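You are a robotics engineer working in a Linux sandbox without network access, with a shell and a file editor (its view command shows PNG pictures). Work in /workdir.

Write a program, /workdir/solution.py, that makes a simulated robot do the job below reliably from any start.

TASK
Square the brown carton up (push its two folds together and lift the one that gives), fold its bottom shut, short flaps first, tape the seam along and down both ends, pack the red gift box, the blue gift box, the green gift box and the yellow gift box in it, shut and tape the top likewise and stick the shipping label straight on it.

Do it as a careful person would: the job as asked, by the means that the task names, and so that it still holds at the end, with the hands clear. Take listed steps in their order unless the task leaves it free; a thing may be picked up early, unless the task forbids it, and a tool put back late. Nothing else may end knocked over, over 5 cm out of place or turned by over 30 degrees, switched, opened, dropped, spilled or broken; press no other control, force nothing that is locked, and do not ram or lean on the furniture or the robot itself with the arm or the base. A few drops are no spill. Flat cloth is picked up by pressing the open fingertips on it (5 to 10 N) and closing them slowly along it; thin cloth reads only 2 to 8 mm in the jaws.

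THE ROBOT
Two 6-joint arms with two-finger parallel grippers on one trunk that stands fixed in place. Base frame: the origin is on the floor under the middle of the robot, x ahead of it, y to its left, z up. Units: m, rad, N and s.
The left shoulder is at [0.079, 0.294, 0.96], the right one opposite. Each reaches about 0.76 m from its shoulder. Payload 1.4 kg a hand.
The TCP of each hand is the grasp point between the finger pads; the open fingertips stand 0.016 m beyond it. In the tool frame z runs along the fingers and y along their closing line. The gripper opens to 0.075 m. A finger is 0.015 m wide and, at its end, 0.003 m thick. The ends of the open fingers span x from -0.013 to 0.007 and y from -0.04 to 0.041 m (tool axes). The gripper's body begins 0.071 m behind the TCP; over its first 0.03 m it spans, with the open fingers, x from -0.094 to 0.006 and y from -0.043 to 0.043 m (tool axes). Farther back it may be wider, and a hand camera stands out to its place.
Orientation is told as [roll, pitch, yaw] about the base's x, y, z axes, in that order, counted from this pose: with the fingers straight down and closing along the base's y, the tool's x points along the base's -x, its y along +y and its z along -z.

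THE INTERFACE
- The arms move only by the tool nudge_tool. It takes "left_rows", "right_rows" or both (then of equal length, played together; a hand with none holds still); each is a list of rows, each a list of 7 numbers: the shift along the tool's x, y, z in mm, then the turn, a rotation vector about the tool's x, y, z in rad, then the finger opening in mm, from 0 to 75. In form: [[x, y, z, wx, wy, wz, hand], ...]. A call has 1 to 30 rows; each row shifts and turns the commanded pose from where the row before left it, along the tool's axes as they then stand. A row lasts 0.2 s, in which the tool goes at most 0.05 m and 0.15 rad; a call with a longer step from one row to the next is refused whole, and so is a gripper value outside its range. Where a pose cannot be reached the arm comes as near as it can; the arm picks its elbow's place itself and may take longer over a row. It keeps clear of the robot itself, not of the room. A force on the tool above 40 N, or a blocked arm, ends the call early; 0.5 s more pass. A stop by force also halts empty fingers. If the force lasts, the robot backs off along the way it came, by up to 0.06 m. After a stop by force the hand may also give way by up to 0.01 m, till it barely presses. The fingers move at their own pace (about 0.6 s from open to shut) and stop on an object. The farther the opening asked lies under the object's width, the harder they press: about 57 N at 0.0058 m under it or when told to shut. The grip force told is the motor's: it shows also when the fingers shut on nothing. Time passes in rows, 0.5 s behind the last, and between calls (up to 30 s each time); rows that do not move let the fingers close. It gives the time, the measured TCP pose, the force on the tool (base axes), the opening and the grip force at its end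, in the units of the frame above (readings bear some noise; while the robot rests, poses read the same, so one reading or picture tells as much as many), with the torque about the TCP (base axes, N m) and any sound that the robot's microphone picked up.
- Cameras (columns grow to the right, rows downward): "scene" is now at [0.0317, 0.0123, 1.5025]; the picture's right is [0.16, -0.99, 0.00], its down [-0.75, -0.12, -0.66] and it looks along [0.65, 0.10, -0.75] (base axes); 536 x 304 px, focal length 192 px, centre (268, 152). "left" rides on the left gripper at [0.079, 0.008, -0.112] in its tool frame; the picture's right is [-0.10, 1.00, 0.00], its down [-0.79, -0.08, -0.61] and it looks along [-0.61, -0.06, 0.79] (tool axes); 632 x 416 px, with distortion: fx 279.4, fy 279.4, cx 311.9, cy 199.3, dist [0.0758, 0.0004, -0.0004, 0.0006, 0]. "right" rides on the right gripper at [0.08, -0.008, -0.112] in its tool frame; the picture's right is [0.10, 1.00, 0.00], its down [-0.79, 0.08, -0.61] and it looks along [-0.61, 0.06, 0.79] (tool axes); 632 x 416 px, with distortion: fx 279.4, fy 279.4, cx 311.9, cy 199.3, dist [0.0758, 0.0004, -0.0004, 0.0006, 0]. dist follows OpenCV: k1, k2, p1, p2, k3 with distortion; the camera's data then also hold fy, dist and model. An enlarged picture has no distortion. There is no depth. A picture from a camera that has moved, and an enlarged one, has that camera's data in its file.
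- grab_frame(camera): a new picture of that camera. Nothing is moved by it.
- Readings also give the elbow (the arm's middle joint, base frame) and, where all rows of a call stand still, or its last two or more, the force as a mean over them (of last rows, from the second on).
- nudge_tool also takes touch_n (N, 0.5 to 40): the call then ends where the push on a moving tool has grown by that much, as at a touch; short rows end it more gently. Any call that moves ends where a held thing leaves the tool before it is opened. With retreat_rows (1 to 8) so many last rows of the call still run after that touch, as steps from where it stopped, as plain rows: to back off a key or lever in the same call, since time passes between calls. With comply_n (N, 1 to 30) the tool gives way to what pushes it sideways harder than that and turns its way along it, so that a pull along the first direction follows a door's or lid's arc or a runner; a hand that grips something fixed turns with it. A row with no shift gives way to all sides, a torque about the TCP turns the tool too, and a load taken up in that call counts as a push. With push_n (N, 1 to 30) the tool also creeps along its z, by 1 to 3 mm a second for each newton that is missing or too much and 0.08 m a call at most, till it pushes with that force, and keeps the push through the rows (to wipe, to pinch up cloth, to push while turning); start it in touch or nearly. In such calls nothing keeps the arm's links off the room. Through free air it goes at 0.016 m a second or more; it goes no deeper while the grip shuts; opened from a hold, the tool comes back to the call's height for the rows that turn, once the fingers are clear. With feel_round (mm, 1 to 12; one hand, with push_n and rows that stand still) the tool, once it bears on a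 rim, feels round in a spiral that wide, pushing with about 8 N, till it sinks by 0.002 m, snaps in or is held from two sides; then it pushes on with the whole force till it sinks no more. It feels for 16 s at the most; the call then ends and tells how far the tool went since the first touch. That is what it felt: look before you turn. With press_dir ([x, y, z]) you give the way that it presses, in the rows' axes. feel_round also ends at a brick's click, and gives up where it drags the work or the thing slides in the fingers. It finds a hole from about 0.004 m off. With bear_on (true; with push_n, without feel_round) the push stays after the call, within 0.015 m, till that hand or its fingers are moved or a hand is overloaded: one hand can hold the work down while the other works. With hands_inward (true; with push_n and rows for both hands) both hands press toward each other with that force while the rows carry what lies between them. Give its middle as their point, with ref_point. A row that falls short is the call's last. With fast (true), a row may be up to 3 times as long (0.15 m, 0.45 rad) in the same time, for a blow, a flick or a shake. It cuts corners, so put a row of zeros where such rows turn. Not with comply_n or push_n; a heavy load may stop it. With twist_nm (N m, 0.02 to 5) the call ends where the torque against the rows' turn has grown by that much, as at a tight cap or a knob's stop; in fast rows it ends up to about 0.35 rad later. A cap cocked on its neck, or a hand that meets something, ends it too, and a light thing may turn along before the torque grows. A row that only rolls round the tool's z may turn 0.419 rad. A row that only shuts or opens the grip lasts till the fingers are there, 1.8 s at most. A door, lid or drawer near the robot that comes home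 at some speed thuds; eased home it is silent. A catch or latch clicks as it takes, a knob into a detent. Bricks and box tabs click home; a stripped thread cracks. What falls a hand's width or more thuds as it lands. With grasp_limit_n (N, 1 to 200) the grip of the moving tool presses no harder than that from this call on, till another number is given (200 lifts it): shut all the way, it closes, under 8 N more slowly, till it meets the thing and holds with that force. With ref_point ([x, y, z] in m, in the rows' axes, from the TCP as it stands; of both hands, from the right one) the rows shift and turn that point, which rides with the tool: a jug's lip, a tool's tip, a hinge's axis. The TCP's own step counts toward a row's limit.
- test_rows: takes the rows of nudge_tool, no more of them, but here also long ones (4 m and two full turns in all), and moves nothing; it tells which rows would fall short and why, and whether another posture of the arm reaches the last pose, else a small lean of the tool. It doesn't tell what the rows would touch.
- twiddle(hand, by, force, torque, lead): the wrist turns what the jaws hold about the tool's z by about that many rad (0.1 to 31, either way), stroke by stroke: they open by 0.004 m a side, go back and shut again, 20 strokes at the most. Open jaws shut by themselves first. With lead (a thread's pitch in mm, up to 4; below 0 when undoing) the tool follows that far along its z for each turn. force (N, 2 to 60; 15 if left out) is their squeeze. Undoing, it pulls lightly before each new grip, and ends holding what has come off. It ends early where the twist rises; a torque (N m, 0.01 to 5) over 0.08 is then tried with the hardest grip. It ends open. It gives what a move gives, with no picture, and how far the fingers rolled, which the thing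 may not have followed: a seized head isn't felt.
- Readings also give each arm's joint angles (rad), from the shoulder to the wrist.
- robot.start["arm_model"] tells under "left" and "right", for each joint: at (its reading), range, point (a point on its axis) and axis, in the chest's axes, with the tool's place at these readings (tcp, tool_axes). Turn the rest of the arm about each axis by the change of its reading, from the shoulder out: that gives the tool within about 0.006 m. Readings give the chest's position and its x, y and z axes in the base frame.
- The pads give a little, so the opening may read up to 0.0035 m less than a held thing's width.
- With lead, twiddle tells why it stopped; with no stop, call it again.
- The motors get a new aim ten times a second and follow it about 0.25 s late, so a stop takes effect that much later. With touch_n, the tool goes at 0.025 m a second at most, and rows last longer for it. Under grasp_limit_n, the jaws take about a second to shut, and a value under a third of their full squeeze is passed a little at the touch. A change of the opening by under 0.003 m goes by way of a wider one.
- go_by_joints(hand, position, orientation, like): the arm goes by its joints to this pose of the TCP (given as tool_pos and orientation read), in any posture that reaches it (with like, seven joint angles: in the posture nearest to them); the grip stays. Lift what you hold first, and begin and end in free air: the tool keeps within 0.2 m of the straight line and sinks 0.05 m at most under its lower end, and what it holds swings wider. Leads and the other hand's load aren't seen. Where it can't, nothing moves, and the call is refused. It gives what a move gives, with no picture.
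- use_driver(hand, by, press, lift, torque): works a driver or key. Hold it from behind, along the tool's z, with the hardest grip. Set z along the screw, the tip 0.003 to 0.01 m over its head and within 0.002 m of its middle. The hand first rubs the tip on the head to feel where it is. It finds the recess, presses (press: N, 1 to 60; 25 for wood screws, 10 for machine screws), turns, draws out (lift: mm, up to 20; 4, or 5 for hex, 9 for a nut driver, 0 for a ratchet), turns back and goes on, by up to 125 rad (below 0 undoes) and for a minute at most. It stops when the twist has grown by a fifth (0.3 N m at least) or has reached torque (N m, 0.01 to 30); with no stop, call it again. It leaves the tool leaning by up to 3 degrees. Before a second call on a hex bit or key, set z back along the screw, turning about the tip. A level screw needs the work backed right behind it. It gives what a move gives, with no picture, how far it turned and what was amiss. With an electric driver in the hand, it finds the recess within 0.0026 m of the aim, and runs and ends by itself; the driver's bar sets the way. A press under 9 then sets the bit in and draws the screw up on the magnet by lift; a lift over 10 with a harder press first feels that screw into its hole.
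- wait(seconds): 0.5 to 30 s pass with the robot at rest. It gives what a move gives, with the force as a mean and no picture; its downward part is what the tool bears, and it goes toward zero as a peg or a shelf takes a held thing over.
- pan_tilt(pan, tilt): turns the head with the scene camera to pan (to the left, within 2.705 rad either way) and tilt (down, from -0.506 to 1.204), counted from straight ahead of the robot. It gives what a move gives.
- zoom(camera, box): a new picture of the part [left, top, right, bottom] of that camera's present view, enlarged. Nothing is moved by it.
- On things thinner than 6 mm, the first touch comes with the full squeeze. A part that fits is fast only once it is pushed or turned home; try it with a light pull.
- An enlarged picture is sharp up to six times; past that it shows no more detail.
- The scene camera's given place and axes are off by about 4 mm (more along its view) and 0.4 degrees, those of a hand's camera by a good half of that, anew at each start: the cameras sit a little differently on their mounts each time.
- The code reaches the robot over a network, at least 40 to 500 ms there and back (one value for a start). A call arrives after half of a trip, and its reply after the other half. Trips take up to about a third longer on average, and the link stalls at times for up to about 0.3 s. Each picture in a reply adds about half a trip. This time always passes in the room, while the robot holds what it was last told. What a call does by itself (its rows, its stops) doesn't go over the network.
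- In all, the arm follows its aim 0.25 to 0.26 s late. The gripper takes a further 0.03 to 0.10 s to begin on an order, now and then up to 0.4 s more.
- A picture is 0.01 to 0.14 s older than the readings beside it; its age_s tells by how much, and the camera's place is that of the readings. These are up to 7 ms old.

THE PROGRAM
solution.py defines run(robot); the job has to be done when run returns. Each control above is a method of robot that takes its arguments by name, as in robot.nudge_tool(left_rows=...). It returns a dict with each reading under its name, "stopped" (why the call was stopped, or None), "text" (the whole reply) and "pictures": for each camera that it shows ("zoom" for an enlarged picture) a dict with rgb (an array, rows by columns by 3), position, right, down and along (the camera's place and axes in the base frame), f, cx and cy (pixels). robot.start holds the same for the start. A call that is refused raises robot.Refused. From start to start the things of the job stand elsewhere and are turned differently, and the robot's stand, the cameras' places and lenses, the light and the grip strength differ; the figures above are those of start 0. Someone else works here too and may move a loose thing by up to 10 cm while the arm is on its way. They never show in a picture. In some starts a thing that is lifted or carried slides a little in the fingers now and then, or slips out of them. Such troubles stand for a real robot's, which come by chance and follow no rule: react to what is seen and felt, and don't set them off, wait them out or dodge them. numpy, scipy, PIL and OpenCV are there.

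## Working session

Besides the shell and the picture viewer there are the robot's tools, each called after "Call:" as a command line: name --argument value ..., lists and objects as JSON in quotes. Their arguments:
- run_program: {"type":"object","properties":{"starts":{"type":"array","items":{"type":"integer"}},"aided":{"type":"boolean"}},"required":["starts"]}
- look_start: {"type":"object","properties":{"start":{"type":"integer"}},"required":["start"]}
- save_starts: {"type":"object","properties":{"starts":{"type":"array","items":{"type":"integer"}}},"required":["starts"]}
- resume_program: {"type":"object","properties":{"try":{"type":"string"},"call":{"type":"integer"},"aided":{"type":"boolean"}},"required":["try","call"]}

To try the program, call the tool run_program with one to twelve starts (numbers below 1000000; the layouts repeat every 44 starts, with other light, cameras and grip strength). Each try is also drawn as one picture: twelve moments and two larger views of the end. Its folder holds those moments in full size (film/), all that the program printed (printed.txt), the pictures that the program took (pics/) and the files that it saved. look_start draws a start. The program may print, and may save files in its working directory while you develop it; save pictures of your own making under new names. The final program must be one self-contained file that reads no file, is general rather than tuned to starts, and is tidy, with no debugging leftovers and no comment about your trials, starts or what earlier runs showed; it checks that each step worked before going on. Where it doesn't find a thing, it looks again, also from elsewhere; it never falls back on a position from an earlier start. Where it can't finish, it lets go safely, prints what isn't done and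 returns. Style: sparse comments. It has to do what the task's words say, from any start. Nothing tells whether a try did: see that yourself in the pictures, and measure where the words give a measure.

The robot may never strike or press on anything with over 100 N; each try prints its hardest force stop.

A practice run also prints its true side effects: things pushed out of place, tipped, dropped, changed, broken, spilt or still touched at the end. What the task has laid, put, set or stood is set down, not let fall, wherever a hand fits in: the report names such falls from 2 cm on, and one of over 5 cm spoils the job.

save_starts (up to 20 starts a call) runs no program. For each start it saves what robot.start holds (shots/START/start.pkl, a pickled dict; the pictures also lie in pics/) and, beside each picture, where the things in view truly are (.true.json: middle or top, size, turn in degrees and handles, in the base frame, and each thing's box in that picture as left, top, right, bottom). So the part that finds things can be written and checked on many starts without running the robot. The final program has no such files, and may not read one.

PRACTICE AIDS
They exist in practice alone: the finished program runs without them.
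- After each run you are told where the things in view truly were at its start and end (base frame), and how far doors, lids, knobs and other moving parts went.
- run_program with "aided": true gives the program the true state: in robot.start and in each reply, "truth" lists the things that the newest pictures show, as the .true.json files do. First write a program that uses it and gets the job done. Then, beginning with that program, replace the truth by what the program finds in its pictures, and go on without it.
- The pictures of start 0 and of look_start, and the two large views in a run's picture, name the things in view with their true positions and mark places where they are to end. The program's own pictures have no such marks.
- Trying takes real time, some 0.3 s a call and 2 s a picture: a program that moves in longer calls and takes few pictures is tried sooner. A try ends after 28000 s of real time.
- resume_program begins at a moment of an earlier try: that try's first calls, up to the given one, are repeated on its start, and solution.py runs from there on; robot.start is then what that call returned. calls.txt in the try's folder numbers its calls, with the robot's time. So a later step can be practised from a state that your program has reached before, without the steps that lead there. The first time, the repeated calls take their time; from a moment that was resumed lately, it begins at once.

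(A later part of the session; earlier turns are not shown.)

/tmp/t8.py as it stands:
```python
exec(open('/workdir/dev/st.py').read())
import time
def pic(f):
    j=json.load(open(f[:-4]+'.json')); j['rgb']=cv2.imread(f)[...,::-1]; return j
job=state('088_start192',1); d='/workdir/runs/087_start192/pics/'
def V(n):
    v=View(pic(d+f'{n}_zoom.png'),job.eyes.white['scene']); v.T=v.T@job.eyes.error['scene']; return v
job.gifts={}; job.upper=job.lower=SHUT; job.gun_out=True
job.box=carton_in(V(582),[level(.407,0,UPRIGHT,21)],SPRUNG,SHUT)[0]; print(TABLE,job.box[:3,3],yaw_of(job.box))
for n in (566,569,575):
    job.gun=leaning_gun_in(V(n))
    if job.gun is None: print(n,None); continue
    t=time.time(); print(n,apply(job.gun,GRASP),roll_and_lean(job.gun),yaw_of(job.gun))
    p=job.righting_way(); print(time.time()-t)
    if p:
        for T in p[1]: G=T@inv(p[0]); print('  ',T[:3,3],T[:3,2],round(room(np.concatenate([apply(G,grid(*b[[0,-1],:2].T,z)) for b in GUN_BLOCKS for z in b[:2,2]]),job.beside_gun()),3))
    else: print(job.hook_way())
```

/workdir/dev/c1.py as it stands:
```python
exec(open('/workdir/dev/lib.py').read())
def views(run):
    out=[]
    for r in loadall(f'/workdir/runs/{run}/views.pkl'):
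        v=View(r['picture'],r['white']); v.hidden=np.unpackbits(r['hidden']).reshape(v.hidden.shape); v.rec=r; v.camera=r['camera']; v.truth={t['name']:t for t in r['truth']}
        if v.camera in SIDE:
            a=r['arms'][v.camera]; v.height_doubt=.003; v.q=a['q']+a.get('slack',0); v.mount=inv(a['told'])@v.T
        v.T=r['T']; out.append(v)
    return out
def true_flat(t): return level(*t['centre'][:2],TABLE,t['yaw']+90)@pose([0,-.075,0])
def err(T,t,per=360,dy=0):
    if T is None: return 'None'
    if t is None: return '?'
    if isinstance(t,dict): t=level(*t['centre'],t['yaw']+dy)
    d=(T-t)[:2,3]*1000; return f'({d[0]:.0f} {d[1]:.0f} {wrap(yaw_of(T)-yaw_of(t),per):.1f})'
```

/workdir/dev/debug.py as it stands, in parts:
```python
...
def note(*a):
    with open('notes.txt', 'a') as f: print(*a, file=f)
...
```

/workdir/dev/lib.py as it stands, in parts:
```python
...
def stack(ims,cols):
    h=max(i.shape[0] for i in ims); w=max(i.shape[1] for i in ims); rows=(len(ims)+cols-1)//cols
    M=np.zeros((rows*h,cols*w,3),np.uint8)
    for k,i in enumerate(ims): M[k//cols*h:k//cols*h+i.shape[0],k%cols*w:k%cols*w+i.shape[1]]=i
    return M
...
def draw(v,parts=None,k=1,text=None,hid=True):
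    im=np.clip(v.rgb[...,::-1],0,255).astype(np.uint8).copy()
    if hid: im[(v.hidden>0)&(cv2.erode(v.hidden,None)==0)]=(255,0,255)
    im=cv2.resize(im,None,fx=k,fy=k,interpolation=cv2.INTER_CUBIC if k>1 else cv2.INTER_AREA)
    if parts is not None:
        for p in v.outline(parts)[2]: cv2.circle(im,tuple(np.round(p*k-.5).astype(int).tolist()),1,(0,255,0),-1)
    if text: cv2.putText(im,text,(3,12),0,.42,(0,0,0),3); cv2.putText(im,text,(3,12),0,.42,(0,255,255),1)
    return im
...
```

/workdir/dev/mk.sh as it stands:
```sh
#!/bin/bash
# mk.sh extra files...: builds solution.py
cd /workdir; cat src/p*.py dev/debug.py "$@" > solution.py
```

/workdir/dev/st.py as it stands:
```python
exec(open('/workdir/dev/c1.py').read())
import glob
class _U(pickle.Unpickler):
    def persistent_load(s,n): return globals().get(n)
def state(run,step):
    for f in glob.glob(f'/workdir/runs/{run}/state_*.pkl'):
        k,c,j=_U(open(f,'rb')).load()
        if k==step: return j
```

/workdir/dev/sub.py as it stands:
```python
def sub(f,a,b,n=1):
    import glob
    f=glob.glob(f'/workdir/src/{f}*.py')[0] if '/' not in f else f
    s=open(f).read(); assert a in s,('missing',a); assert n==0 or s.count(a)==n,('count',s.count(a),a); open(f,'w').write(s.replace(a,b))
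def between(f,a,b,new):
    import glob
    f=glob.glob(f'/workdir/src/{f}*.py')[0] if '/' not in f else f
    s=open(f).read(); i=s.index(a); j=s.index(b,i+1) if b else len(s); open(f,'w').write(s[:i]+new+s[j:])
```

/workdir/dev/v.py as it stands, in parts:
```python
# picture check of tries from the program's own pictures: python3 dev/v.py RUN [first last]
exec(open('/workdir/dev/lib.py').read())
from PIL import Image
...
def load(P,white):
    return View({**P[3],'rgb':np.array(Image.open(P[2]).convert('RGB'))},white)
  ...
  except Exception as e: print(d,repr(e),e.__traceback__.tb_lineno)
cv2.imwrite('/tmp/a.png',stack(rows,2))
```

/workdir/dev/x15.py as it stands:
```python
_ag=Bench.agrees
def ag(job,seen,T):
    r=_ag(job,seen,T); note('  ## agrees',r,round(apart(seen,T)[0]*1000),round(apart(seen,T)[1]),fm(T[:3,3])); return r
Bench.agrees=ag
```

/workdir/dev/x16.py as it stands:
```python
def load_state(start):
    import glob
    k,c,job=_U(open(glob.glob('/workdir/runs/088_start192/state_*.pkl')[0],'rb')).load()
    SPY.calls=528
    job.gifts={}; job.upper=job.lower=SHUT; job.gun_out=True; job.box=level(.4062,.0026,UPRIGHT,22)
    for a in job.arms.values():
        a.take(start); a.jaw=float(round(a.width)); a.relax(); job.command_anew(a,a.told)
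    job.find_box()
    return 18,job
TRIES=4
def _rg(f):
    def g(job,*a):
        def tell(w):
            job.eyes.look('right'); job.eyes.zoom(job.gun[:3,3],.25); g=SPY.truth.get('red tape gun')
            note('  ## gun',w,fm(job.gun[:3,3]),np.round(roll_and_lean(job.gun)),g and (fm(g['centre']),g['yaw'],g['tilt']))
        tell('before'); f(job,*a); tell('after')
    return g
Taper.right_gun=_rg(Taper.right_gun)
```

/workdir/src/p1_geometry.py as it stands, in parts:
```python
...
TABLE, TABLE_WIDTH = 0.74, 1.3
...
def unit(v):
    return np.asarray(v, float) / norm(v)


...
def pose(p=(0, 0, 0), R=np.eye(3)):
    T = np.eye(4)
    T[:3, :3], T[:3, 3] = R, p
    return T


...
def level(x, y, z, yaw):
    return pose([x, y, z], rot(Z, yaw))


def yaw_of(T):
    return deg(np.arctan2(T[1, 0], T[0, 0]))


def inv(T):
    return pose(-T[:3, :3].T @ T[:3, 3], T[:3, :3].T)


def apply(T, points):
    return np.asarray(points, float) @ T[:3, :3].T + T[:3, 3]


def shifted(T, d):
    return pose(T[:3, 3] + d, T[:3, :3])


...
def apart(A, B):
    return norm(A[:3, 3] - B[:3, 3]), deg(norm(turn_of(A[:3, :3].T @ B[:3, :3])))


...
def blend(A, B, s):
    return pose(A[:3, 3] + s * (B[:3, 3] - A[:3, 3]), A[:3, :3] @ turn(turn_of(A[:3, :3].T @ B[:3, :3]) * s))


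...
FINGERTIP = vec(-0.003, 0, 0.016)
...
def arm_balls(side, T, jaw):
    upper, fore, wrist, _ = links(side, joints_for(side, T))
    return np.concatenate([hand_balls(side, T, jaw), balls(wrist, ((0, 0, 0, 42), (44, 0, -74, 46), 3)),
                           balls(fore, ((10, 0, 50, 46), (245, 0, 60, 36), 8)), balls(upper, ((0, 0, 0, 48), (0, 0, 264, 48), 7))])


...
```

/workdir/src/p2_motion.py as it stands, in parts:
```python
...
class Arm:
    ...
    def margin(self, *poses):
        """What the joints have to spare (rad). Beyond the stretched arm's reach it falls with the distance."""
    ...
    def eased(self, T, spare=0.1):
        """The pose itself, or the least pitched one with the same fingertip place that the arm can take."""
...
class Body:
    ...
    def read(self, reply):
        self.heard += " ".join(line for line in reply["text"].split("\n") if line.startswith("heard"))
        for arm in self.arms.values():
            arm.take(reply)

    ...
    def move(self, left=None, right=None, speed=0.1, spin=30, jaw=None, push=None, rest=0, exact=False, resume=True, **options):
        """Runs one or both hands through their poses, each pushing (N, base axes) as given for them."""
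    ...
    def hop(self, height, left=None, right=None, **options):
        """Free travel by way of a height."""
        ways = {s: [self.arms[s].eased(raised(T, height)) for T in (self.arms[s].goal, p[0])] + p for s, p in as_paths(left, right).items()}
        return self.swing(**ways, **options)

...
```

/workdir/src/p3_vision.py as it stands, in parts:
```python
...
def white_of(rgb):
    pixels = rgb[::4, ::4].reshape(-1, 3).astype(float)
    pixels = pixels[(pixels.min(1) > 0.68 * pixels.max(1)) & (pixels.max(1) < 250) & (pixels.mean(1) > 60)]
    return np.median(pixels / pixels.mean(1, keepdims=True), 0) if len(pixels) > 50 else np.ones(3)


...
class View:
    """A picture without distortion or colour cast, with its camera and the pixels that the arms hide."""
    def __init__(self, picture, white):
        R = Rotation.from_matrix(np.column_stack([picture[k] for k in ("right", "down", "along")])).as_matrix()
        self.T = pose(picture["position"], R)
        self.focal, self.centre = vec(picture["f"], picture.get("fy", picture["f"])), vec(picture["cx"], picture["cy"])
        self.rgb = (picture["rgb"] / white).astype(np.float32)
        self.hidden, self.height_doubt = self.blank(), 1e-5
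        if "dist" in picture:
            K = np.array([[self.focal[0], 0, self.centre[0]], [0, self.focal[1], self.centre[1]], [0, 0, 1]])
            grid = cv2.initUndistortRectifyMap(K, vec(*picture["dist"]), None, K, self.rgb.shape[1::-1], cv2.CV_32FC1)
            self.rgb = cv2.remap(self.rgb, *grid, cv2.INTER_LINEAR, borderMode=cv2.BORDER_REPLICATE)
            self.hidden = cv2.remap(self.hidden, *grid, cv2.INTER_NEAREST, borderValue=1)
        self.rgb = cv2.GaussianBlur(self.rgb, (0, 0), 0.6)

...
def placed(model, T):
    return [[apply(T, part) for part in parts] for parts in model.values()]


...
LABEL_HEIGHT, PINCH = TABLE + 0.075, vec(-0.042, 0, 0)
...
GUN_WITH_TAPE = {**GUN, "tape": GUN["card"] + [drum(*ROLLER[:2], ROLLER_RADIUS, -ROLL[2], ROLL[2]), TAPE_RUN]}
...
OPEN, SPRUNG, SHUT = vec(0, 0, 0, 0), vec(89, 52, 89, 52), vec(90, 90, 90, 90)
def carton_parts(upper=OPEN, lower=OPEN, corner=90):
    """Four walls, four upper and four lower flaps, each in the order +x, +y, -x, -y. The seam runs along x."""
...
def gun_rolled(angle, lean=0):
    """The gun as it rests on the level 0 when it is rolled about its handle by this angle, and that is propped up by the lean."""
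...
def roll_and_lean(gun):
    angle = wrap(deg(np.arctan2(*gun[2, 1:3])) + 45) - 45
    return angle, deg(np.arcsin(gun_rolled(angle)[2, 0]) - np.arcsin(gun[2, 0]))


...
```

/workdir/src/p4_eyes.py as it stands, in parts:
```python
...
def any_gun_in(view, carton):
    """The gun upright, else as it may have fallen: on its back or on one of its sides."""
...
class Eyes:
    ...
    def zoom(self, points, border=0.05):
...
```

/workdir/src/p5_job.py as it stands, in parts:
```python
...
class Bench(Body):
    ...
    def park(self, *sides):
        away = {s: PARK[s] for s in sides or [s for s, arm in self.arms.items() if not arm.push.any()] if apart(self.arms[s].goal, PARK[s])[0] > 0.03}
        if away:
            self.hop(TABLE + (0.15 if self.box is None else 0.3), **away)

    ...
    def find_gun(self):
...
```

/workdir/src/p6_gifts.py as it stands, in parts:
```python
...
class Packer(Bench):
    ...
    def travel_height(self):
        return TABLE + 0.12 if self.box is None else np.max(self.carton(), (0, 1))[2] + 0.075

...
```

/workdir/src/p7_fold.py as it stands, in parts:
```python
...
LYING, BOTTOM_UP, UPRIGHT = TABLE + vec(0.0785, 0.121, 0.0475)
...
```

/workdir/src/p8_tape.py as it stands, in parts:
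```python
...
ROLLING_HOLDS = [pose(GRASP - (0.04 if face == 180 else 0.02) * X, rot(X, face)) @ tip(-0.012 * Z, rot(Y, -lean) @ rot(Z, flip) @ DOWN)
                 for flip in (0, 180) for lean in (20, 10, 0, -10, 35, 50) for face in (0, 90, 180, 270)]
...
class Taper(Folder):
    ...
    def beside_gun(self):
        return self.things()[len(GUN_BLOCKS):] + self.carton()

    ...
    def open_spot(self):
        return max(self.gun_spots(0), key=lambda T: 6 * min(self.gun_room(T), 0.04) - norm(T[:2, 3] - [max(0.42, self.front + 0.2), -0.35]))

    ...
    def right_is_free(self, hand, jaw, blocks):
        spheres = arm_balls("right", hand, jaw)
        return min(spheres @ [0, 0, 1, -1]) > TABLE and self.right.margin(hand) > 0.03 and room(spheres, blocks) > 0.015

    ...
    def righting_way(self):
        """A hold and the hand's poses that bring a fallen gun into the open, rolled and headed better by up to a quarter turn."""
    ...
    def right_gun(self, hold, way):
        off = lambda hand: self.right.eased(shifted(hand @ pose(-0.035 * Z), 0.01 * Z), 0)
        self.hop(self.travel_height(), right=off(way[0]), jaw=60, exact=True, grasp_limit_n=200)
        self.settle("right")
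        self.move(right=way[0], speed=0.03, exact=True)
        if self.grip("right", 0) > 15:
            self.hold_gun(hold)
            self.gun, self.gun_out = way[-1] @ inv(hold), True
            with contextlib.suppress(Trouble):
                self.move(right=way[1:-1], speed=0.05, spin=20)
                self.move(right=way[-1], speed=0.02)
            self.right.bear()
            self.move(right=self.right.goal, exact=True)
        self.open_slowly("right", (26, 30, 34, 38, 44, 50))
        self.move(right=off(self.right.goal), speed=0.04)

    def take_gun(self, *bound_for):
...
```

Call:
resume_program --try "087_start192" --call 528 --aided true

```text
start 192: the program ran to its end; ended at 1474 s after 235 calls; force stops 0; side effects: none; picture: runs/089_start192/film.png
truly, at the start (base frame, m): brown carton middle [0.374, 0.057, 0.742], turned -14.0 degrees; red gift box middle [0.617, 0.303, 0.756], turned -86.0 degrees; brown carton inside top [0.364, 0.019, 0.818], turned -14.0 degrees; blue gift box middle [0.339, 0.305, 0.756], turned 81.0 degrees; green gift box middle [0.501, 0.222, 0.756], turned -14.0 degrees; yellow gift box middle [0.52, 0.392, 0.756], turned 78.0 degrees; shipping label middle [0.717, -0.185, 0.815], turned -100.0 degrees; brown carton left top flap middle [0.36, 0.143, 0.748], turned to 0.0 degrees (shut 90.0, open 0.0); brown carton left bottom flap middle [0.32, -0.011, 0.748], turned to 0.0 degrees (shut 90.0, open 0.0); brown carton front top flap middle [0.395, 0.138, 0.742], turned to 0.0 degrees (shut 90.0, open 0.0); brown carton front bottom flap middle [0.353, -0.024, 0.742], turned to 0.0 degrees (shut 90.0, open 0.0); brown carton left wall middle [0.34, 0.066, 0.748], turned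 to 2.0 degrees (shut 90.0, open 0.0); brown carton back bottom flap middle [0.499, -0.061, 0.751], turned to 0.0 degrees (shut 90.0, open 0.0); brown carton back top flap middle [0.54, 0.101, 0.751], turned to 0.0 degrees (shut 90.0, open 0.0); brown carton back wall middle [0.519, 0.02, 0.751], turned to 178.0 degrees (shut 90.0, open 0.0); red tape gun middle [0.493, -0.259, 0.769], turned 25.0 degrees
truly, at the end (base frame, m): brown carton middle [0.37, 0.064, 0.787], turned 18.0 degrees; red gift box middle [0.353, -0.064, 0.763], turned 100.0 degrees; brown carton inside top [0.394, -0.009, 0.748], turned 18.0 degrees; blue gift box middle [0.333, 0.006, 0.763], turned -73.0 degrees; green gift box middle [0.437, -0.038, 0.762], turned 111.0 degrees; yellow gift box middle [0.41, 0.031, 0.762], turned -73.0 degrees; shipping label middle [0.403, -0.033, 0.835], turned -72.0 degrees
truly, parts that move: brown carton left top flap turns from 90 (shut) to 0 (open) degrees: 0 at the start, -2.3 to 122.2 on the way, 89.9 at the end; brown carton left bottom flap turns from 90 (shut) to 0 (open) degrees: 0 at the start, 0 to 135 on the way, 89.7 at the end; brown carton front top flap turns from 90 (shut) to 0 (open) degrees: 0 at the start, -2.2 to 90.3 on the way, 90.2 at the end; brown carton front bottom flap turns from 90 (shut) to 0 (open) degrees: 0 at the start, -0.7 to 90.3 on the way, 90 at the end; brown carton left wall turns from 90 (shut) to 0 (open) degrees: 2 at the start, 2 to 135 on the way, 87.5 at the end; brown carton back bottom flap turns from 90 (shut) to 0 (open) degrees: 0 at the start, 0 to 90.3 on the way, 90 at the end; brown carton back top flap turns from 90 (shut) to 0 (open) degrees: 0 at the start, -1.9 to 90.3 on the way, 90.3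 at the end; brown carton back wall turns from 90 (shut) to 0 (open) degrees: 178 at the start, 45 to 178 on the way, 92.5 at the end
```

```bash
cd /workdir && cp solution_087.py solution.py; d=$(ls -dt runs/* | head -1); echo $d; cat $d/printed.txt; grep -E "##|==|FAILED|found|right_gun|>" $d/notes.txt | cut -c1-170 | head -70
```

```text
runs/089_start192
== 18 tape the top @531 1062s
   found tape gun (541 -67 818) -47
   found tape gun (541 -67 818) -47
  ## gun before (541 -67 818) [-90.  47.] None
 #569 right_gun:1741 r(498 -21 892) e(2 -1 1) F(-0 -1 -0) w60 B(407 -2 787) y23 t0 b[- 90 90 90] t[89 89 52 58]
 #570 right_gun:1742 r(495 -22 889) e(-1 -3 -2) F(-1 -2 -1) w60 B(407 -2 787) y23 t0 b[- 90 90 90] t[89 89 52 58]
 #571 right_gun:1742 r(498 -19 898) e(2 0 7) F(1 1 0) w60 B(407 -2 787) y23 t0 b[- 90 90 90] t[89 89 52 58]
 #572 right_gun:1743 r(510 -29 853) e(5 1 4) F(-2 -1 1) w60 B(407 -2 787) y23 t0 b[- 90 90 90] t[89 89 52 58]
 #573 right_gun:1744 r(512 -28 853) e(6 1 4) F(0 -2 0) w34 B(399 -5 787) y21 t0 b[- 90 90 90] t[89 89 52 59]
 #575 right_gun:1748 r(542 -453 886) e(-6 -0 -16) F(1 2 -1) w34 B(397 -5 787) y20 t0 w88 b[90 - 90 90] t[89 89 - 53]
 #576 right_gun:1749 r(553 -451 892) e(5 2 15) F(-2 2 1) w34 B(397 -6 787) y20 t0 w88 b[90 90 - 90] t[89 89 - 53]
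 #577 right_gun:1751 r(396 -359 793) e(8 1 8) F(-0 1 2) w34 B(397 -6 787) y20 t0 w88 b[90 90 - 90] t[89 89 - 53]
 #578 right_gun:1752 r(395 -359 791) e(7 1 6) F(2 1 -0) w50 B(397 -6 787) y20 t0 w88 b[90 90 - 90] t[89 89 - 53]
 #579 right_gun:1753 r(358 -346 808) e(-3 -1 -2) F(1 -1 -3) w50 B(397 -5 787) y20 t0 w88 b[90 - 90 90] t[89 89 - 53]
  ## gun after (440 -390 793) [-90.   7.] ('(435 -385 789)', -29.0, 90)
   found tape gun (435 -381 788) -28
  ## gun before (435 -381 788) [-90.   0.] ('(435 -385 789)', -29.0, 90)
 #586 right_gun:1741 r(358 -344 806) e(-5 -1 -3) F(-1 -1 -1) w60 B(397 -5 787) y20 t0 w88 b[90 - 90 90] t[89 89 - 53]
 #587 right_gun:1742 r(363 -344 809) e(0 -1 1) F(0 -0 0) w60 B(397 -5 787) y20 t0 w88 b[90 - 90 90] t[89 89 - 53]
 #588 right_gun:1743 r(383 -353 773) e(0 1 1) F(0 1 0) w60 B(397 -5 787) y20 t0 w88 b[90 - 90 90] t[89 89 - 53]
 #589 right_gun:1744 r(383 -353 773) e(0 1 1) F(0 1 -0) w34 B(397 -5 787) y20 t0 w88 b[90 - 90 90] t[89 89 - 53]
 #590 right_gun:1748 r(535 -502 832) e(0 -1 -7) F(-1 0 -2) w34 B(397 -5 787) y20 t0 w88 b[90 - 90 90] t[89 89 - 53]
 #591 right_gun:1749 r(536 -500 816) e(1 1 2) F(-1 1 -1) w34 B(397 -5 787) y20 t0 w88 b[90 - 90 90] t[89 89 - 53]
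 #592 right_gun:1751 r(387 -366 773) e(1 -1 2) F(1 -1 1) w34 B(397 -5 787) y20 t0 w88 b[90 - 90 90] t[89 89 - 53]
 #593 right_gun:1752 r(387 -365 776) e(1 -0 5) F(0 1 4) w49 B(397 -5 787) y20 t0 w88 b[90 - 90 90] t[89 89 - 53]
 #594 right_gun:1753 r(362 -391 784) e(4 -4 -4) F(2 1 -3) w50 B(397 -5 787) y20 t0 w88 b[90 - 90 90] t[89 89 - 53]
  ## gun after (440 -390 779) [-15.  -0.] ('(431 -411 775)', -21.0, 6)
   found tape gun (424 -413 769) -31
  ## agrees True 4 0 (424 -413 769)
   found tape gun (554 -373 769) 15
   found tape gun (554 -373 769) 15
  ## agrees True 2 0 (554 -373 769)
== 19 lay the tape gun down after the top @704 1348s
   found tape gun (563 -366 769) 14
== 20 lay the label on @714 1373s
   found label (717 -181 815) -10
== 21 press the label down @733 1418s
== 22 put the tape gun back @745 1441s
   found tape gun (563 -366 769) 14
  ## agrees True 2 0 (563 -366 769)
   found tape gun (488 -256 769) 25
== end @763 1474s
```

```bash
cd /workdir && for n in 187 188 189 190 191 193 194 195 196 197 198; do echo "$n: $(cat runs/087_start$n/printed.txt | tr '\n' '|' | cut -c1-420) calls $(wc -l < runs/087_start$n/calls.txt) gbj $(grep go_by runs/087_start$n/calls.txt | cut -d' ' -f1 | tr '\n' ' ')"; done; rm -f /tmp/a.png; python3 - <<'E'
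exec(open('/workdir/dev/lib.py').read())
d='runs/087_start187/pics/'
fs=sorted(glob.glob(d+'*zoom.png'),key=lambda f:int(os.path.basename(f).split('_')[0]))
ims=[]
for f in fs[-30:]:
    j=json.load(open(f[:-4]+'.json'))
    r=np.array(j['along'])+np.array(j['right'])*(268-j['cx'])/j['f']+np.array(j['down'])*(152-j['cy'])/j['f']; p=np.array(j['position'])+r*(.8-j['position'][2])/r[2]
    im=cv2.resize(cv2.imread(f),(300,170)); cv2.putText(im,os.path.basename(f)[:3]+f' {p[0]:.2f} {p[1]:.2f}',(3,14),0,.45,(0,255,255),1); ims.append(im)
cv2.imwrite('/tmp/a.png',stack(ims,6))
E
```

```text
187: The carton is packed, taped and labelled.| calls 641 gbj 
188: The carton is packed, taped and labelled.| calls 651 gbj 247 248 293 294 423 424 
189: Could not lay the tape gun down after the top: a move was stopped (stopped in row 4 (right hand): the arm was blocked; the commanded pose is now the measured one).|The carton is packed, taped and labelled.| calls 758 gbj 545 546 642 643 684 685 
190: The carton is packed, taped and labelled.| calls 569 gbj 
191: The carton is packed, taped and labelled.| calls 605 gbj 
193: The carton is packed, taped and labelled.| calls 600 gbj 
194: The carton is packed, taped and labelled.| calls 580 gbj 
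195: The carton is packed, taped and labelled.| calls 526 gbj 
196: The carton is packed, taped and labelled.| calls 609 gbj 347 348 
197: The carton is packed, taped and labelled.| calls 573 gbj 
198: The carton is packed, taped and labelled.| calls 570 gbj 33 35 
```

View /tmp/a.png

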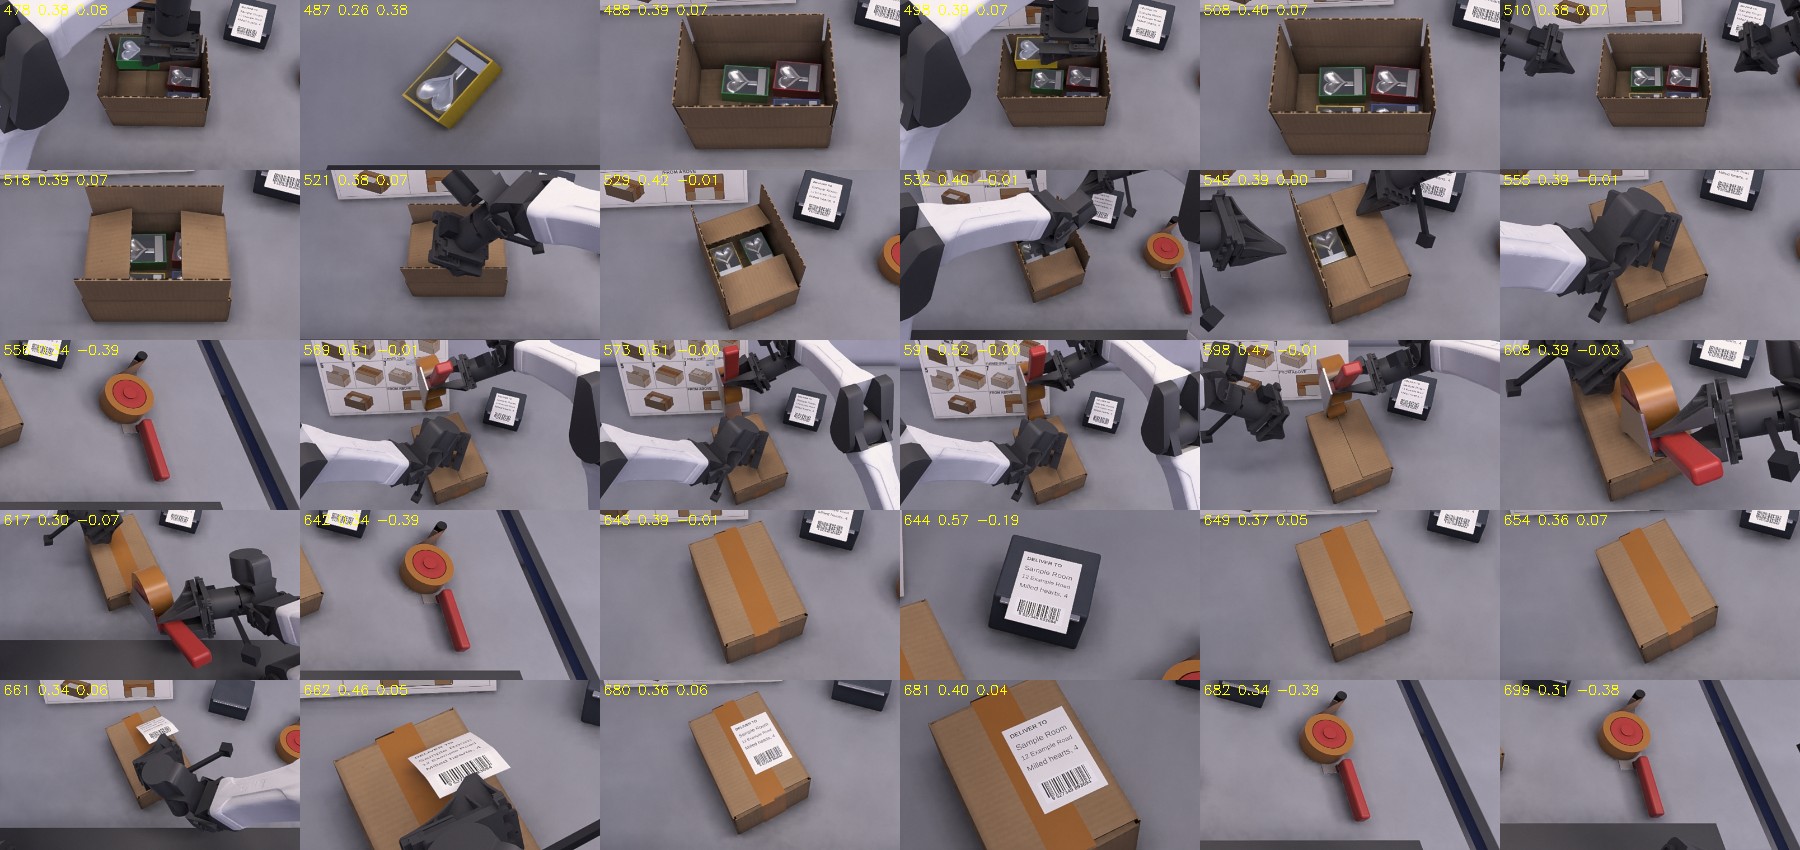

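```bash
cd /workdir && rm -f /tmp/a.png; sed -n '625,720p' runs/087_start189/calls.txt | awk '{printf "%s:%s%s ", $1, substr($4,1,2), ($4=="nudge_tool"?"@"int($2):"")}'; python3 - <<'E'
exec(open('/workdir/dev/lib.py').read())
d='runs/087_start189/pics/'
fs=sorted(glob.glob(d+'*.png'),key=lambda f:int(os.path.basename(f).split('_')[0]))
ims=[]
for f in fs[-30:]:
    j=json.load(open(f[:-4]+'.json'))
    r=np.array(j['along'])+np.array(j['right'])*(268-j['cx'])/j['f']+np.array(j['down'])*(152-j['cy'])/j['f']; p=np.array(j['position'])+r*(.8-j['position'][2])/r[2]
    im=cv2.resize(cv2.imread(f),(300,170)); cv2.putText(im,os.path.basename(f)[:3]+f' {p[0]:.2f} {p[1]:.2f}',(3,14),0,.45,(0,255,255),1); ims.append(im)
cv2.imwrite('/tmp/a.png',stack(ims,6))
E
```

```text
625:nu@1246 626:nu@1248 627:nu@1253 628:zo 629:pa 630:gr 631:zo 632:nu@1262 633:nu@1264 634:nu@1267 635:nu@1268 636:nu@1272 637:nu@1276 638:nu@1278 639:nu@1279 640:nu@1281 641:nu@1282 642:go 643:go 644:nu@1285 645:nu@1286 646:nu@1288 647:nu@1293 648:zo 649:zo 650:nu@1299 651:nu@1300 652:nu@1302 653:nu@1304 654:nu@1306 655:nu@1312 656:nu@1314 657:nu@1315 658:nu@1318 659:nu@1319 660:nu@1324 661:zo 662:pa 663:gr 664:zo 665:nu@1335 666:nu@1336 667:nu@1337 668:nu@1340 669:nu@1342 670:nu@1348 671:nu@1350 672:nu@1351 673:nu@1353 674:nu@1355 675:nu@1359 676:zo 677:nu@1365 678:nu@1366 679:nu@1368 680:nu@1370 681:nu@1372 682:nu@1378 683:nu@1380 684:go 685:go 686:nu@1382 687:nu@1384 688:nu@1386 689:nu@1391 690:zo 691:nu@1399 692:nu@1400 693:nu@1401 694:nu@1404 695:nu@1406 696:nu@1412 697:nu@1414 698:nu@1415 699:nu@1418 700:nu@1419 701:nu@1425 702:zo 703:nu@1431 704:nu@1432 705:nu@1433 706:nu@1436 707:nu@1438 708:nu@1444 709:nu@1446 710:nu@1447 711:nu@1449 712:nu@1451 713:nu@1456 714:zo 715:nu@1460 716:gr 717:nu@1463 718:nu@1465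 719:nu@1466 720:nu@1468 
```

View /tmp/a.png

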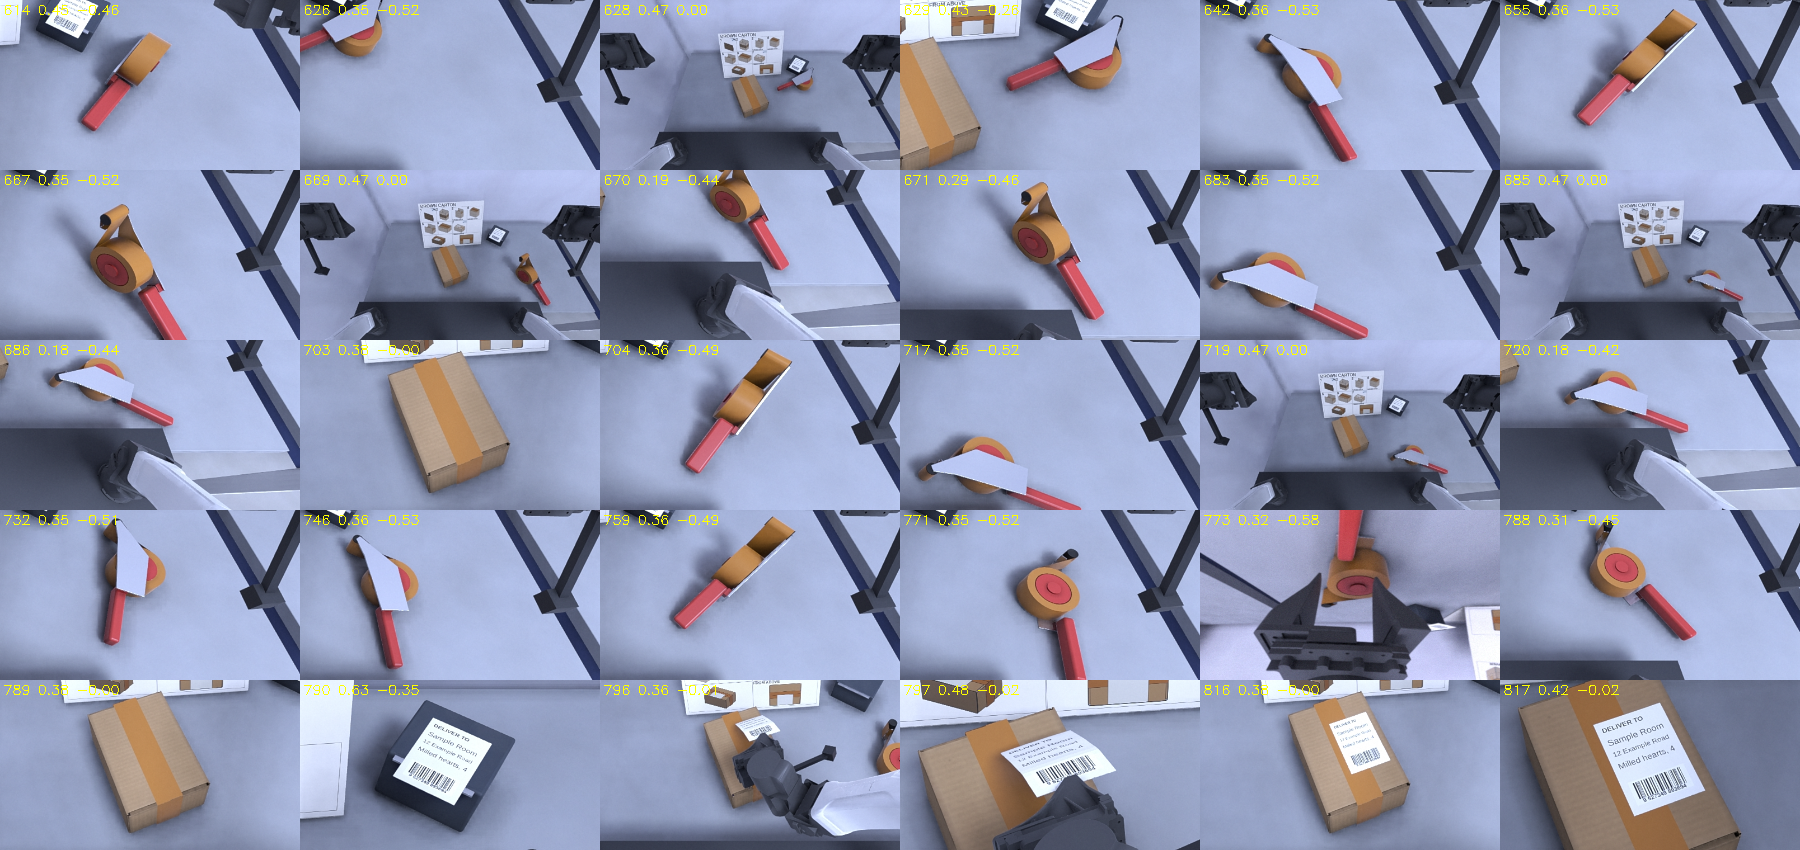

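```bash
cd /workdir && rm -f /tmp/a.png; cat > /tmp/t11.py <<'E'
exec(open('/workdir/dev/st.py').read())
def pic(f):
    j=json.load(open(f[:-4]+'.json')); j['rgb']=cv2.imread(f)[...,::-1]; return j
d='/workdir/runs/087_start189/pics/'
w=white_of(pic(d+'628_scene.png')['rgb']); ims=[]
_b=best
for n in (614,629,642,655,671,686,704,720,732,746,759,771):
    for fn in (lambda v:any_gun_in(v,list(apply(level(.4,0,UPRIGHT,20),carton_parts(SHUT,SHUT)))),)+((leaning_gun_in,) if n in (655,671,704) else ()):
        v=View(pic(d+f'{n}_zoom.png'),w)
        def best(f,l):
            global L
            L=sorted(f,key=lambda a:-a[1]); return _b(L,l)
        T=fn(v)
        print(n,T is not None and T[:3,3],[(round(float(s),2),round(yaw_of(T)),*np.round(roll_and_lean(T)).tolist()) for T,s in L[:3]])
        ims.append(draw(v,None if T is None else sum(placed(GUN_WITH_TAPE,T),[]),.7,str(n)))
cv2.imwrite('/tmp/a.png',stack(ims,5))
E
python3 /tmp/t11.py
```

```text
614 [ 0.4898 -0.4407  0.7867] [(0.79, -45, 90.0, 0.0), (0.57, -44, -90.0, 0.0), (0.3, -41, -180.0, 0.0)]
629 [ 0.5026 -0.3315  0.7676] [(0.68, -65, -180.0, 0.0), (0.17, -81, -90.0, 0.0), (0.15, 129, -90.0, 0.0)]
642 [ 0.3605 -0.475   0.7676] [(0.76, 13, -180.0, 0.0), (0.41, 19, 90.0, 0.0), (0.23, 14, -90.0, 0.0)]
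655 [ 0.3919 -0.4998  0.7884] [(0.76, -49, -90.0, 0.0), (0.71, -49, 90.0, 0.0), (0.21, -48, -180.0, 0.0)]
655 [ 0.3861 -0.4906  0.8187] [(0.73, -50, 90.0, 13.0), (0.7, -50, 90.0, 13.0), (0.63, -52, 85.0, 20.0)]
671 [ 0.3008 -0.4714  0.7884] [(0.56, 28, -90.0, 0.0), (0.43, 10, -180.0, 0.0), (0.35, 12, 90.0, 0.0)]
671 [ 0.2971 -0.4646  0.8014] [(0.65, 5, 14.0, 13.0), (0.54, -12, 52.0, 34.0), (0.52, -10, 53.0, 32.0)]
686 [ 0.2848 -0.3892  0.7676] [(0.72, 60, -180.0, 0.0), (0.3, 64, 90.0, 0.0), (0.19, 60, -90.0, 0.0)]
704 [ 0.3867 -0.4637  0.7884] [(0.66, -43, -90.0, 0.0), (0.58, -43, 90.0, 0.0), (0.25, -44, -180.0, 0.0)]
704 [ 0.3752 -0.4516  0.824 ] [(0.62, -47, 81.0, 14.0), (0.58, -46, 86.0, 15.0), (0.53, -47, 82.0, 15.0)]
720 [ 0.2537 -0.401   0.7676] [(0.72, 66, -180.0, 0.0), (0.28, 70, 90.0, 0.0)]
732 [ 0.3921 -0.4985  0.7676] [(0.66, -24, -180.0, 0.0)]
746 [ 0.3652 -0.4133  0.7676] [(0.73, -4, -180.0, 0.0), (0.36, -3, 90.0, 0.0), (0.2, -5, -90.0, 0.0)]
759 [ 0.4036 -0.4594  0.7884] [(0.86, -51, -90.0, 0.0), (0.79, -52, 90.0, 0.0), (0.26, -50, -180.0, 0.0)]
771 [ 0.3333 -0.5385  0.769 ] [(0.81, -11, 0.0, 0.0)]
```

View /tmp/a.png

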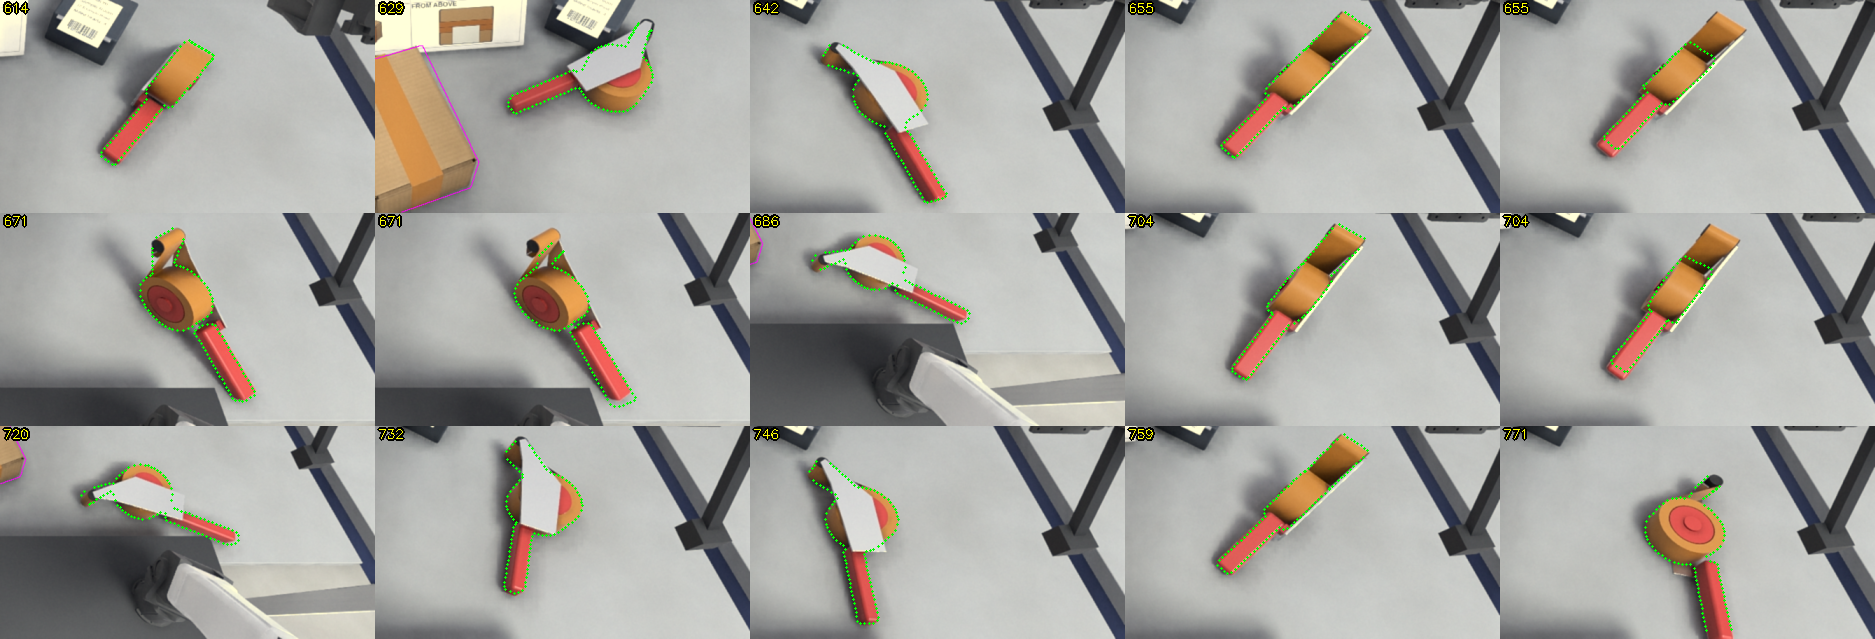

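```bash
cd /workdir && cat > /tmp/t12.py <<'E'
exec(open('/tmp/t8.py').read().split('for n in')[0])
job.label=level(.665,-.33,LABEL_HEIGHT,-15); print(job.open_spot()[:3,3])
for x,y,yaw,lie in ((.49,-.44,-45,90),(.5,-.33,-65,-180),(.36,-.475,13,-180),(.39,-.5,-49,-90),(.3,-.47,28,-90),(.285,-.39,60,-180),(.39,-.5,-24,-180),(.365,-.413,-4,-180)):
    job.gun=level(x,y,TABLE,yaw)@gun_rolled(lie); p=job.righting_way()
    if not p: print(None); continue
    h,w=p; T=w[-1]; G=T@inv(h); lev=-unit(T[:3,2]*[1,1,0])
    off=shifted(T @ pose(-0.035 * Z), 0.01 * Z)
    print(lie,yaw,'->',np.round(roll_and_lean(G)[0]),round(yaw_of(G)),'tip',apply(T,FINGERTIP),'z',T[:3,2].round(2),'y_z',T[2,1].round(2),'m',[round(float(job.right.margin(t)),2) for t in (T,off,shifted(T,.03*lev),shifted(T,.05*lev),shifted(T,.07*lev))],
      'low',[round(float(min(arm_balls('right',T,j)@[0,0,1,-1])-TABLE),3) for j in (38,50,60)], 'eased',apart(off,job.right.eased(off,0))[1].round())
E
python3 /tmp/t12.py; grep -n "def travel_height" -A4 src/p*.py
```

```text
0.74 [0.4062 0.0026 0.7875] 21.992477144866527
[ 0.395 -0.35   0.769]
90 -45 -> 30.0 -30 tip [ 0.3314 -0.3833  0.7634] z [-0.08 -0.9  -0.44] y_z -0.86 m [0.43, 0.43, 0.44, 0.41, 0.33] low [0.001, -0.004, -0.008] eased 0.0
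-180 -65 -> -95.0 -42 tip [ 0.344  -0.3259  0.7775] z [ 0.56  0.82 -0.14] y_z 0.93 m [0.06, -0.04, -0.04, -0.03, 0.05] low [0.001, 0.0, -0.004] eased 22.0
-180 13 -> -95.0 -42 tip [ 0.344  -0.3259  0.7775] z [ 0.56  0.82 -0.14] y_z 0.93 m [0.06, -0.04, -0.04, -0.03, 0.05] low [0.001, 0.0, -0.004] eased 22.0
-90 -49 -> -15.0 -30 tip [ 0.3406 -0.3653  0.771 ] z [ 0.52  0.82 -0.26] y_z 0.95 m [0.07, 0.13, 0.12, 0.19, 0.13] low [0.007, 0.001, -0.004] eased 0.0
-90 28 -> -15.0 -30 tip [ 0.3406 -0.3653  0.771 ] z [ 0.52  0.82 -0.26] y_z 0.95 m [0.07, 0.13, 0.12, 0.19, 0.13] low [0.007, 0.001, -0.004] eased 0.0
-180 60 -> -100.0 -30 tip [ 0.3329 -0.3369  0.7779] z [ 0.4   0.89 -0.22] y_z 0.92 m [0.1, 0.11, 0.15, 0.08, 0.01] low [0.01, 0.007, 0.003] eased 0.0
-180 -24 -> -95.0 -42 tip [ 0.344  -0.3259  0.7775] z [ 0.56  0.82 -0.14] y_z 0.93 m [0.06, -0.04, -0.04, -0.03, 0.05] low [0.001, 0.0, -0.004] eased 22.0
-180 -4 -> -100.0 -30 tip [ 0.3329 -0.3369  0.7779] z [ 0.4   0.89 -0.22] y_z 0.92 m [0.1, 0.11, 0.15, 0.08, 0.01] low [0.01, 0.007, 0.003] eased 0.0
src/p6_gifts.py:54:    def travel_height(self):
src/p6_gifts.py-55-        return TABLE + 0.12 if self.box is None else np.max(self.carton(), (0, 1))[2] + 0.075
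src/p6_gifts.py-56-
src/p6_gifts.py-57-    def pick(self, colour, choose):
src/p6_gifts.py-58-        """Takes a gift box up with the hold that choose gives for it. Gives that hold, or None."""
```

```bash
cd /workdir && python3 - <<'E'
exec(open('/workdir/dev/sub.py').read())
sub('p8_','''        off = lambda hand: self.right.eased(shifted(hand @ pose(-0.035 * Z), 0.01 * Z), 0)
        self.hop(self.travel_height(), right=off(way[0]), jaw=60, exact=True, grasp_limit_n=200)
''','''        before = self.right.eased(shifted(way[0] @ pose(-0.035 * Z), 0.01 * Z), 0)
        self.hop(self.travel_height(), right=before, jaw=60, exact=True, grasp_limit_n=200)
''')
sub('p8_','''        self.move(right=off(self.right.goal), speed=0.04)
''','''        # A finger that lies under the handle is drawn out along the table.
        hand = self.right.goal
        under = abs(hand[2, 1]) > 0.5
        back = -unit(hand[:3, 2] * [1, 1, not under])
        self.move(right=[self.right.eased(shifted(hand, d * back), -0.045) for d in (0, 0.03, 0.065)], speed=0.04,
                  push={"right": np.outer((1.5, 1.5, 0), under * -Z)})
''')
E
cat > dev/x17.py <<'E'
UPTO=0
def tumble(job,delta):
    job.park('right'); job.find_gun()
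    (lie,lean),yaw=roll_and_lean(job.gun),yaw_of(job.gun); here=level(*job.gun[:2,3],TABLE,yaw); others=job.beside_gun()
    for x,y,h in itertools.product((.44,.41,.48),(-.39,-.35,-.45),(-30,-42,-15)):
        way=[blend(here,level(x,y,TABLE,h),s)@gun_rolled(lie+s*delta) for s in np.linspace(0,1,7)]
        way=[job.gun,*(shifted(T,.025*Z) for T in way),way[-1]]
        for hold in ROLLING_HOLDS:
            if (job.gun@hold)[2,2]<-.5 and all(job.right_is_free(T@hold,38,others) for T in way):
                note('  ## tumble',delta); return job.right_gun(hold,[T@hold for T in way])
    note('  ## no tumble')
def upright(job):
    for _ in range(4):
        job.park('right'); job.find_gun()
        if job.gun[2,2]>.97: return
        job.right_gun(*job.righting_way())
def after(job):
    upright(job)
    for k in range(2):
        if k: job.front-=.05
        tumble(job,78); upright(job)
        tumble(job,78); tumble(job,65); upright(job)
E
bash dev/mk.sh dev/x15.py dev/x16.py dev/x17.py
```

```text
(no output)
```

Call:
resume_program --try "087_start192" --call 528 --aided true

```text
start 192: the program ran to its end; ended at 1249 s after 110 calls; force stops 0; side effects: none; picture: runs/090_start192/film.png
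truly, at the start (base frame, m): brown carton middle [0.374, 0.057, 0.742], turned -14.0 degrees; red gift box middle [0.617, 0.303, 0.756], turned -86.0 degrees; brown carton inside top [0.364, 0.019, 0.818], turned -14.0 degrees; blue gift box middle [0.339, 0.305, 0.756], turned 81.0 degrees; green gift box middle [0.501, 0.222, 0.756], turned -14.0 degrees; yellow gift box middle [0.52, 0.392, 0.756], turned 78.0 degrees; shipping label middle [0.717, -0.185, 0.815], turned -100.0 degrees; brown carton left top flap middle [0.36, 0.143, 0.748], turned to 0.0 degrees (shut 90.0, open 0.0); brown carton left bottom flap middle [0.32, -0.011, 0.748], turned to 0.0 degrees (shut 90.0, open 0.0); brown carton front top flap middle [0.395, 0.138, 0.742], turned to 0.0 degrees (shut 90.0, open 0.0); brown carton front bottom flap middle [0.353, -0.024, 0.742], turned to 0.0 degrees (shut 90.0, open 0.0); brown carton left wall middle [0.34, 0.066, 0.748], turned to 2.0 degrees (shut 90.0, open 0.0); brown carton back bottom flap middle [0.499, -0.061, 0.751], turned to 0.0 degrees (shut 90.0, open 0.0); brown carton back top flap middle [0.54, 0.101, 0.751], turned to 0.0 degrees (shut 90.0, open 0.0); brown carton back wall middle [0.519, 0.02, 0.751], turned to 178.0 degrees (shut 90.0, open 0.0); red tape gun middle [0.493, -0.259, 0.769], turned 25.0 degrees
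truly, at the end (base frame, m): brown carton middle [0.375, 0.069, 0.787], turned 22.0 degrees; green gift box middle [0.45, -0.028, 0.762], turned 115.0 degrees; shipping label middle [0.717, -0.185, 0.815], turned -100.0 degrees; red tape gun middle [0.449, -0.375, 0.769], turned -20.0 degrees; brown carton front top flap middle [0.386, 0.041, 0.857], turned to 51.7 degrees (shut 90.0, open 0.0)
truly, parts that move: brown carton left top flap turns from 90 (shut) to 0 (open) degrees: 0 at the start, 0 to 88.7 on the way, 88.7 at the end; brown carton left bottom flap turns from 90 (shut) to 0 (open) degrees: 0 at the start, 0 to 0 on the way, 0 at the end; brown carton front top flap turns from 90 (shut) to 0 (open) degrees: 0 at the start, 0 to 51.8 on the way, 51.7 at the end; brown carton front bottom flap turns from 90 (shut) to 0 (open) degrees: 0 at the start, 0 to 0 on the way, 0 at the end; brown carton left wall turns from 90 (shut) to 0 (open) degrees: 2 at the start, 2 to 87.5 on the way, 87.5 at the end; brown carton back bottom flap turns from 90 (shut) to 0 (open) degrees: 0 at the start, 0 to 0 on the way, 0 at the end; brown carton back top flap turns from 90 (shut) to 0 (open) degrees: 0 at the start, 0 to 60.7 on the way, 53.1 at the end; brown carton back wall turns from 90 (shut) to 0 (open) degrees: 178 at the start, 92.5 to 178 on the way, 92.5 at the end
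```

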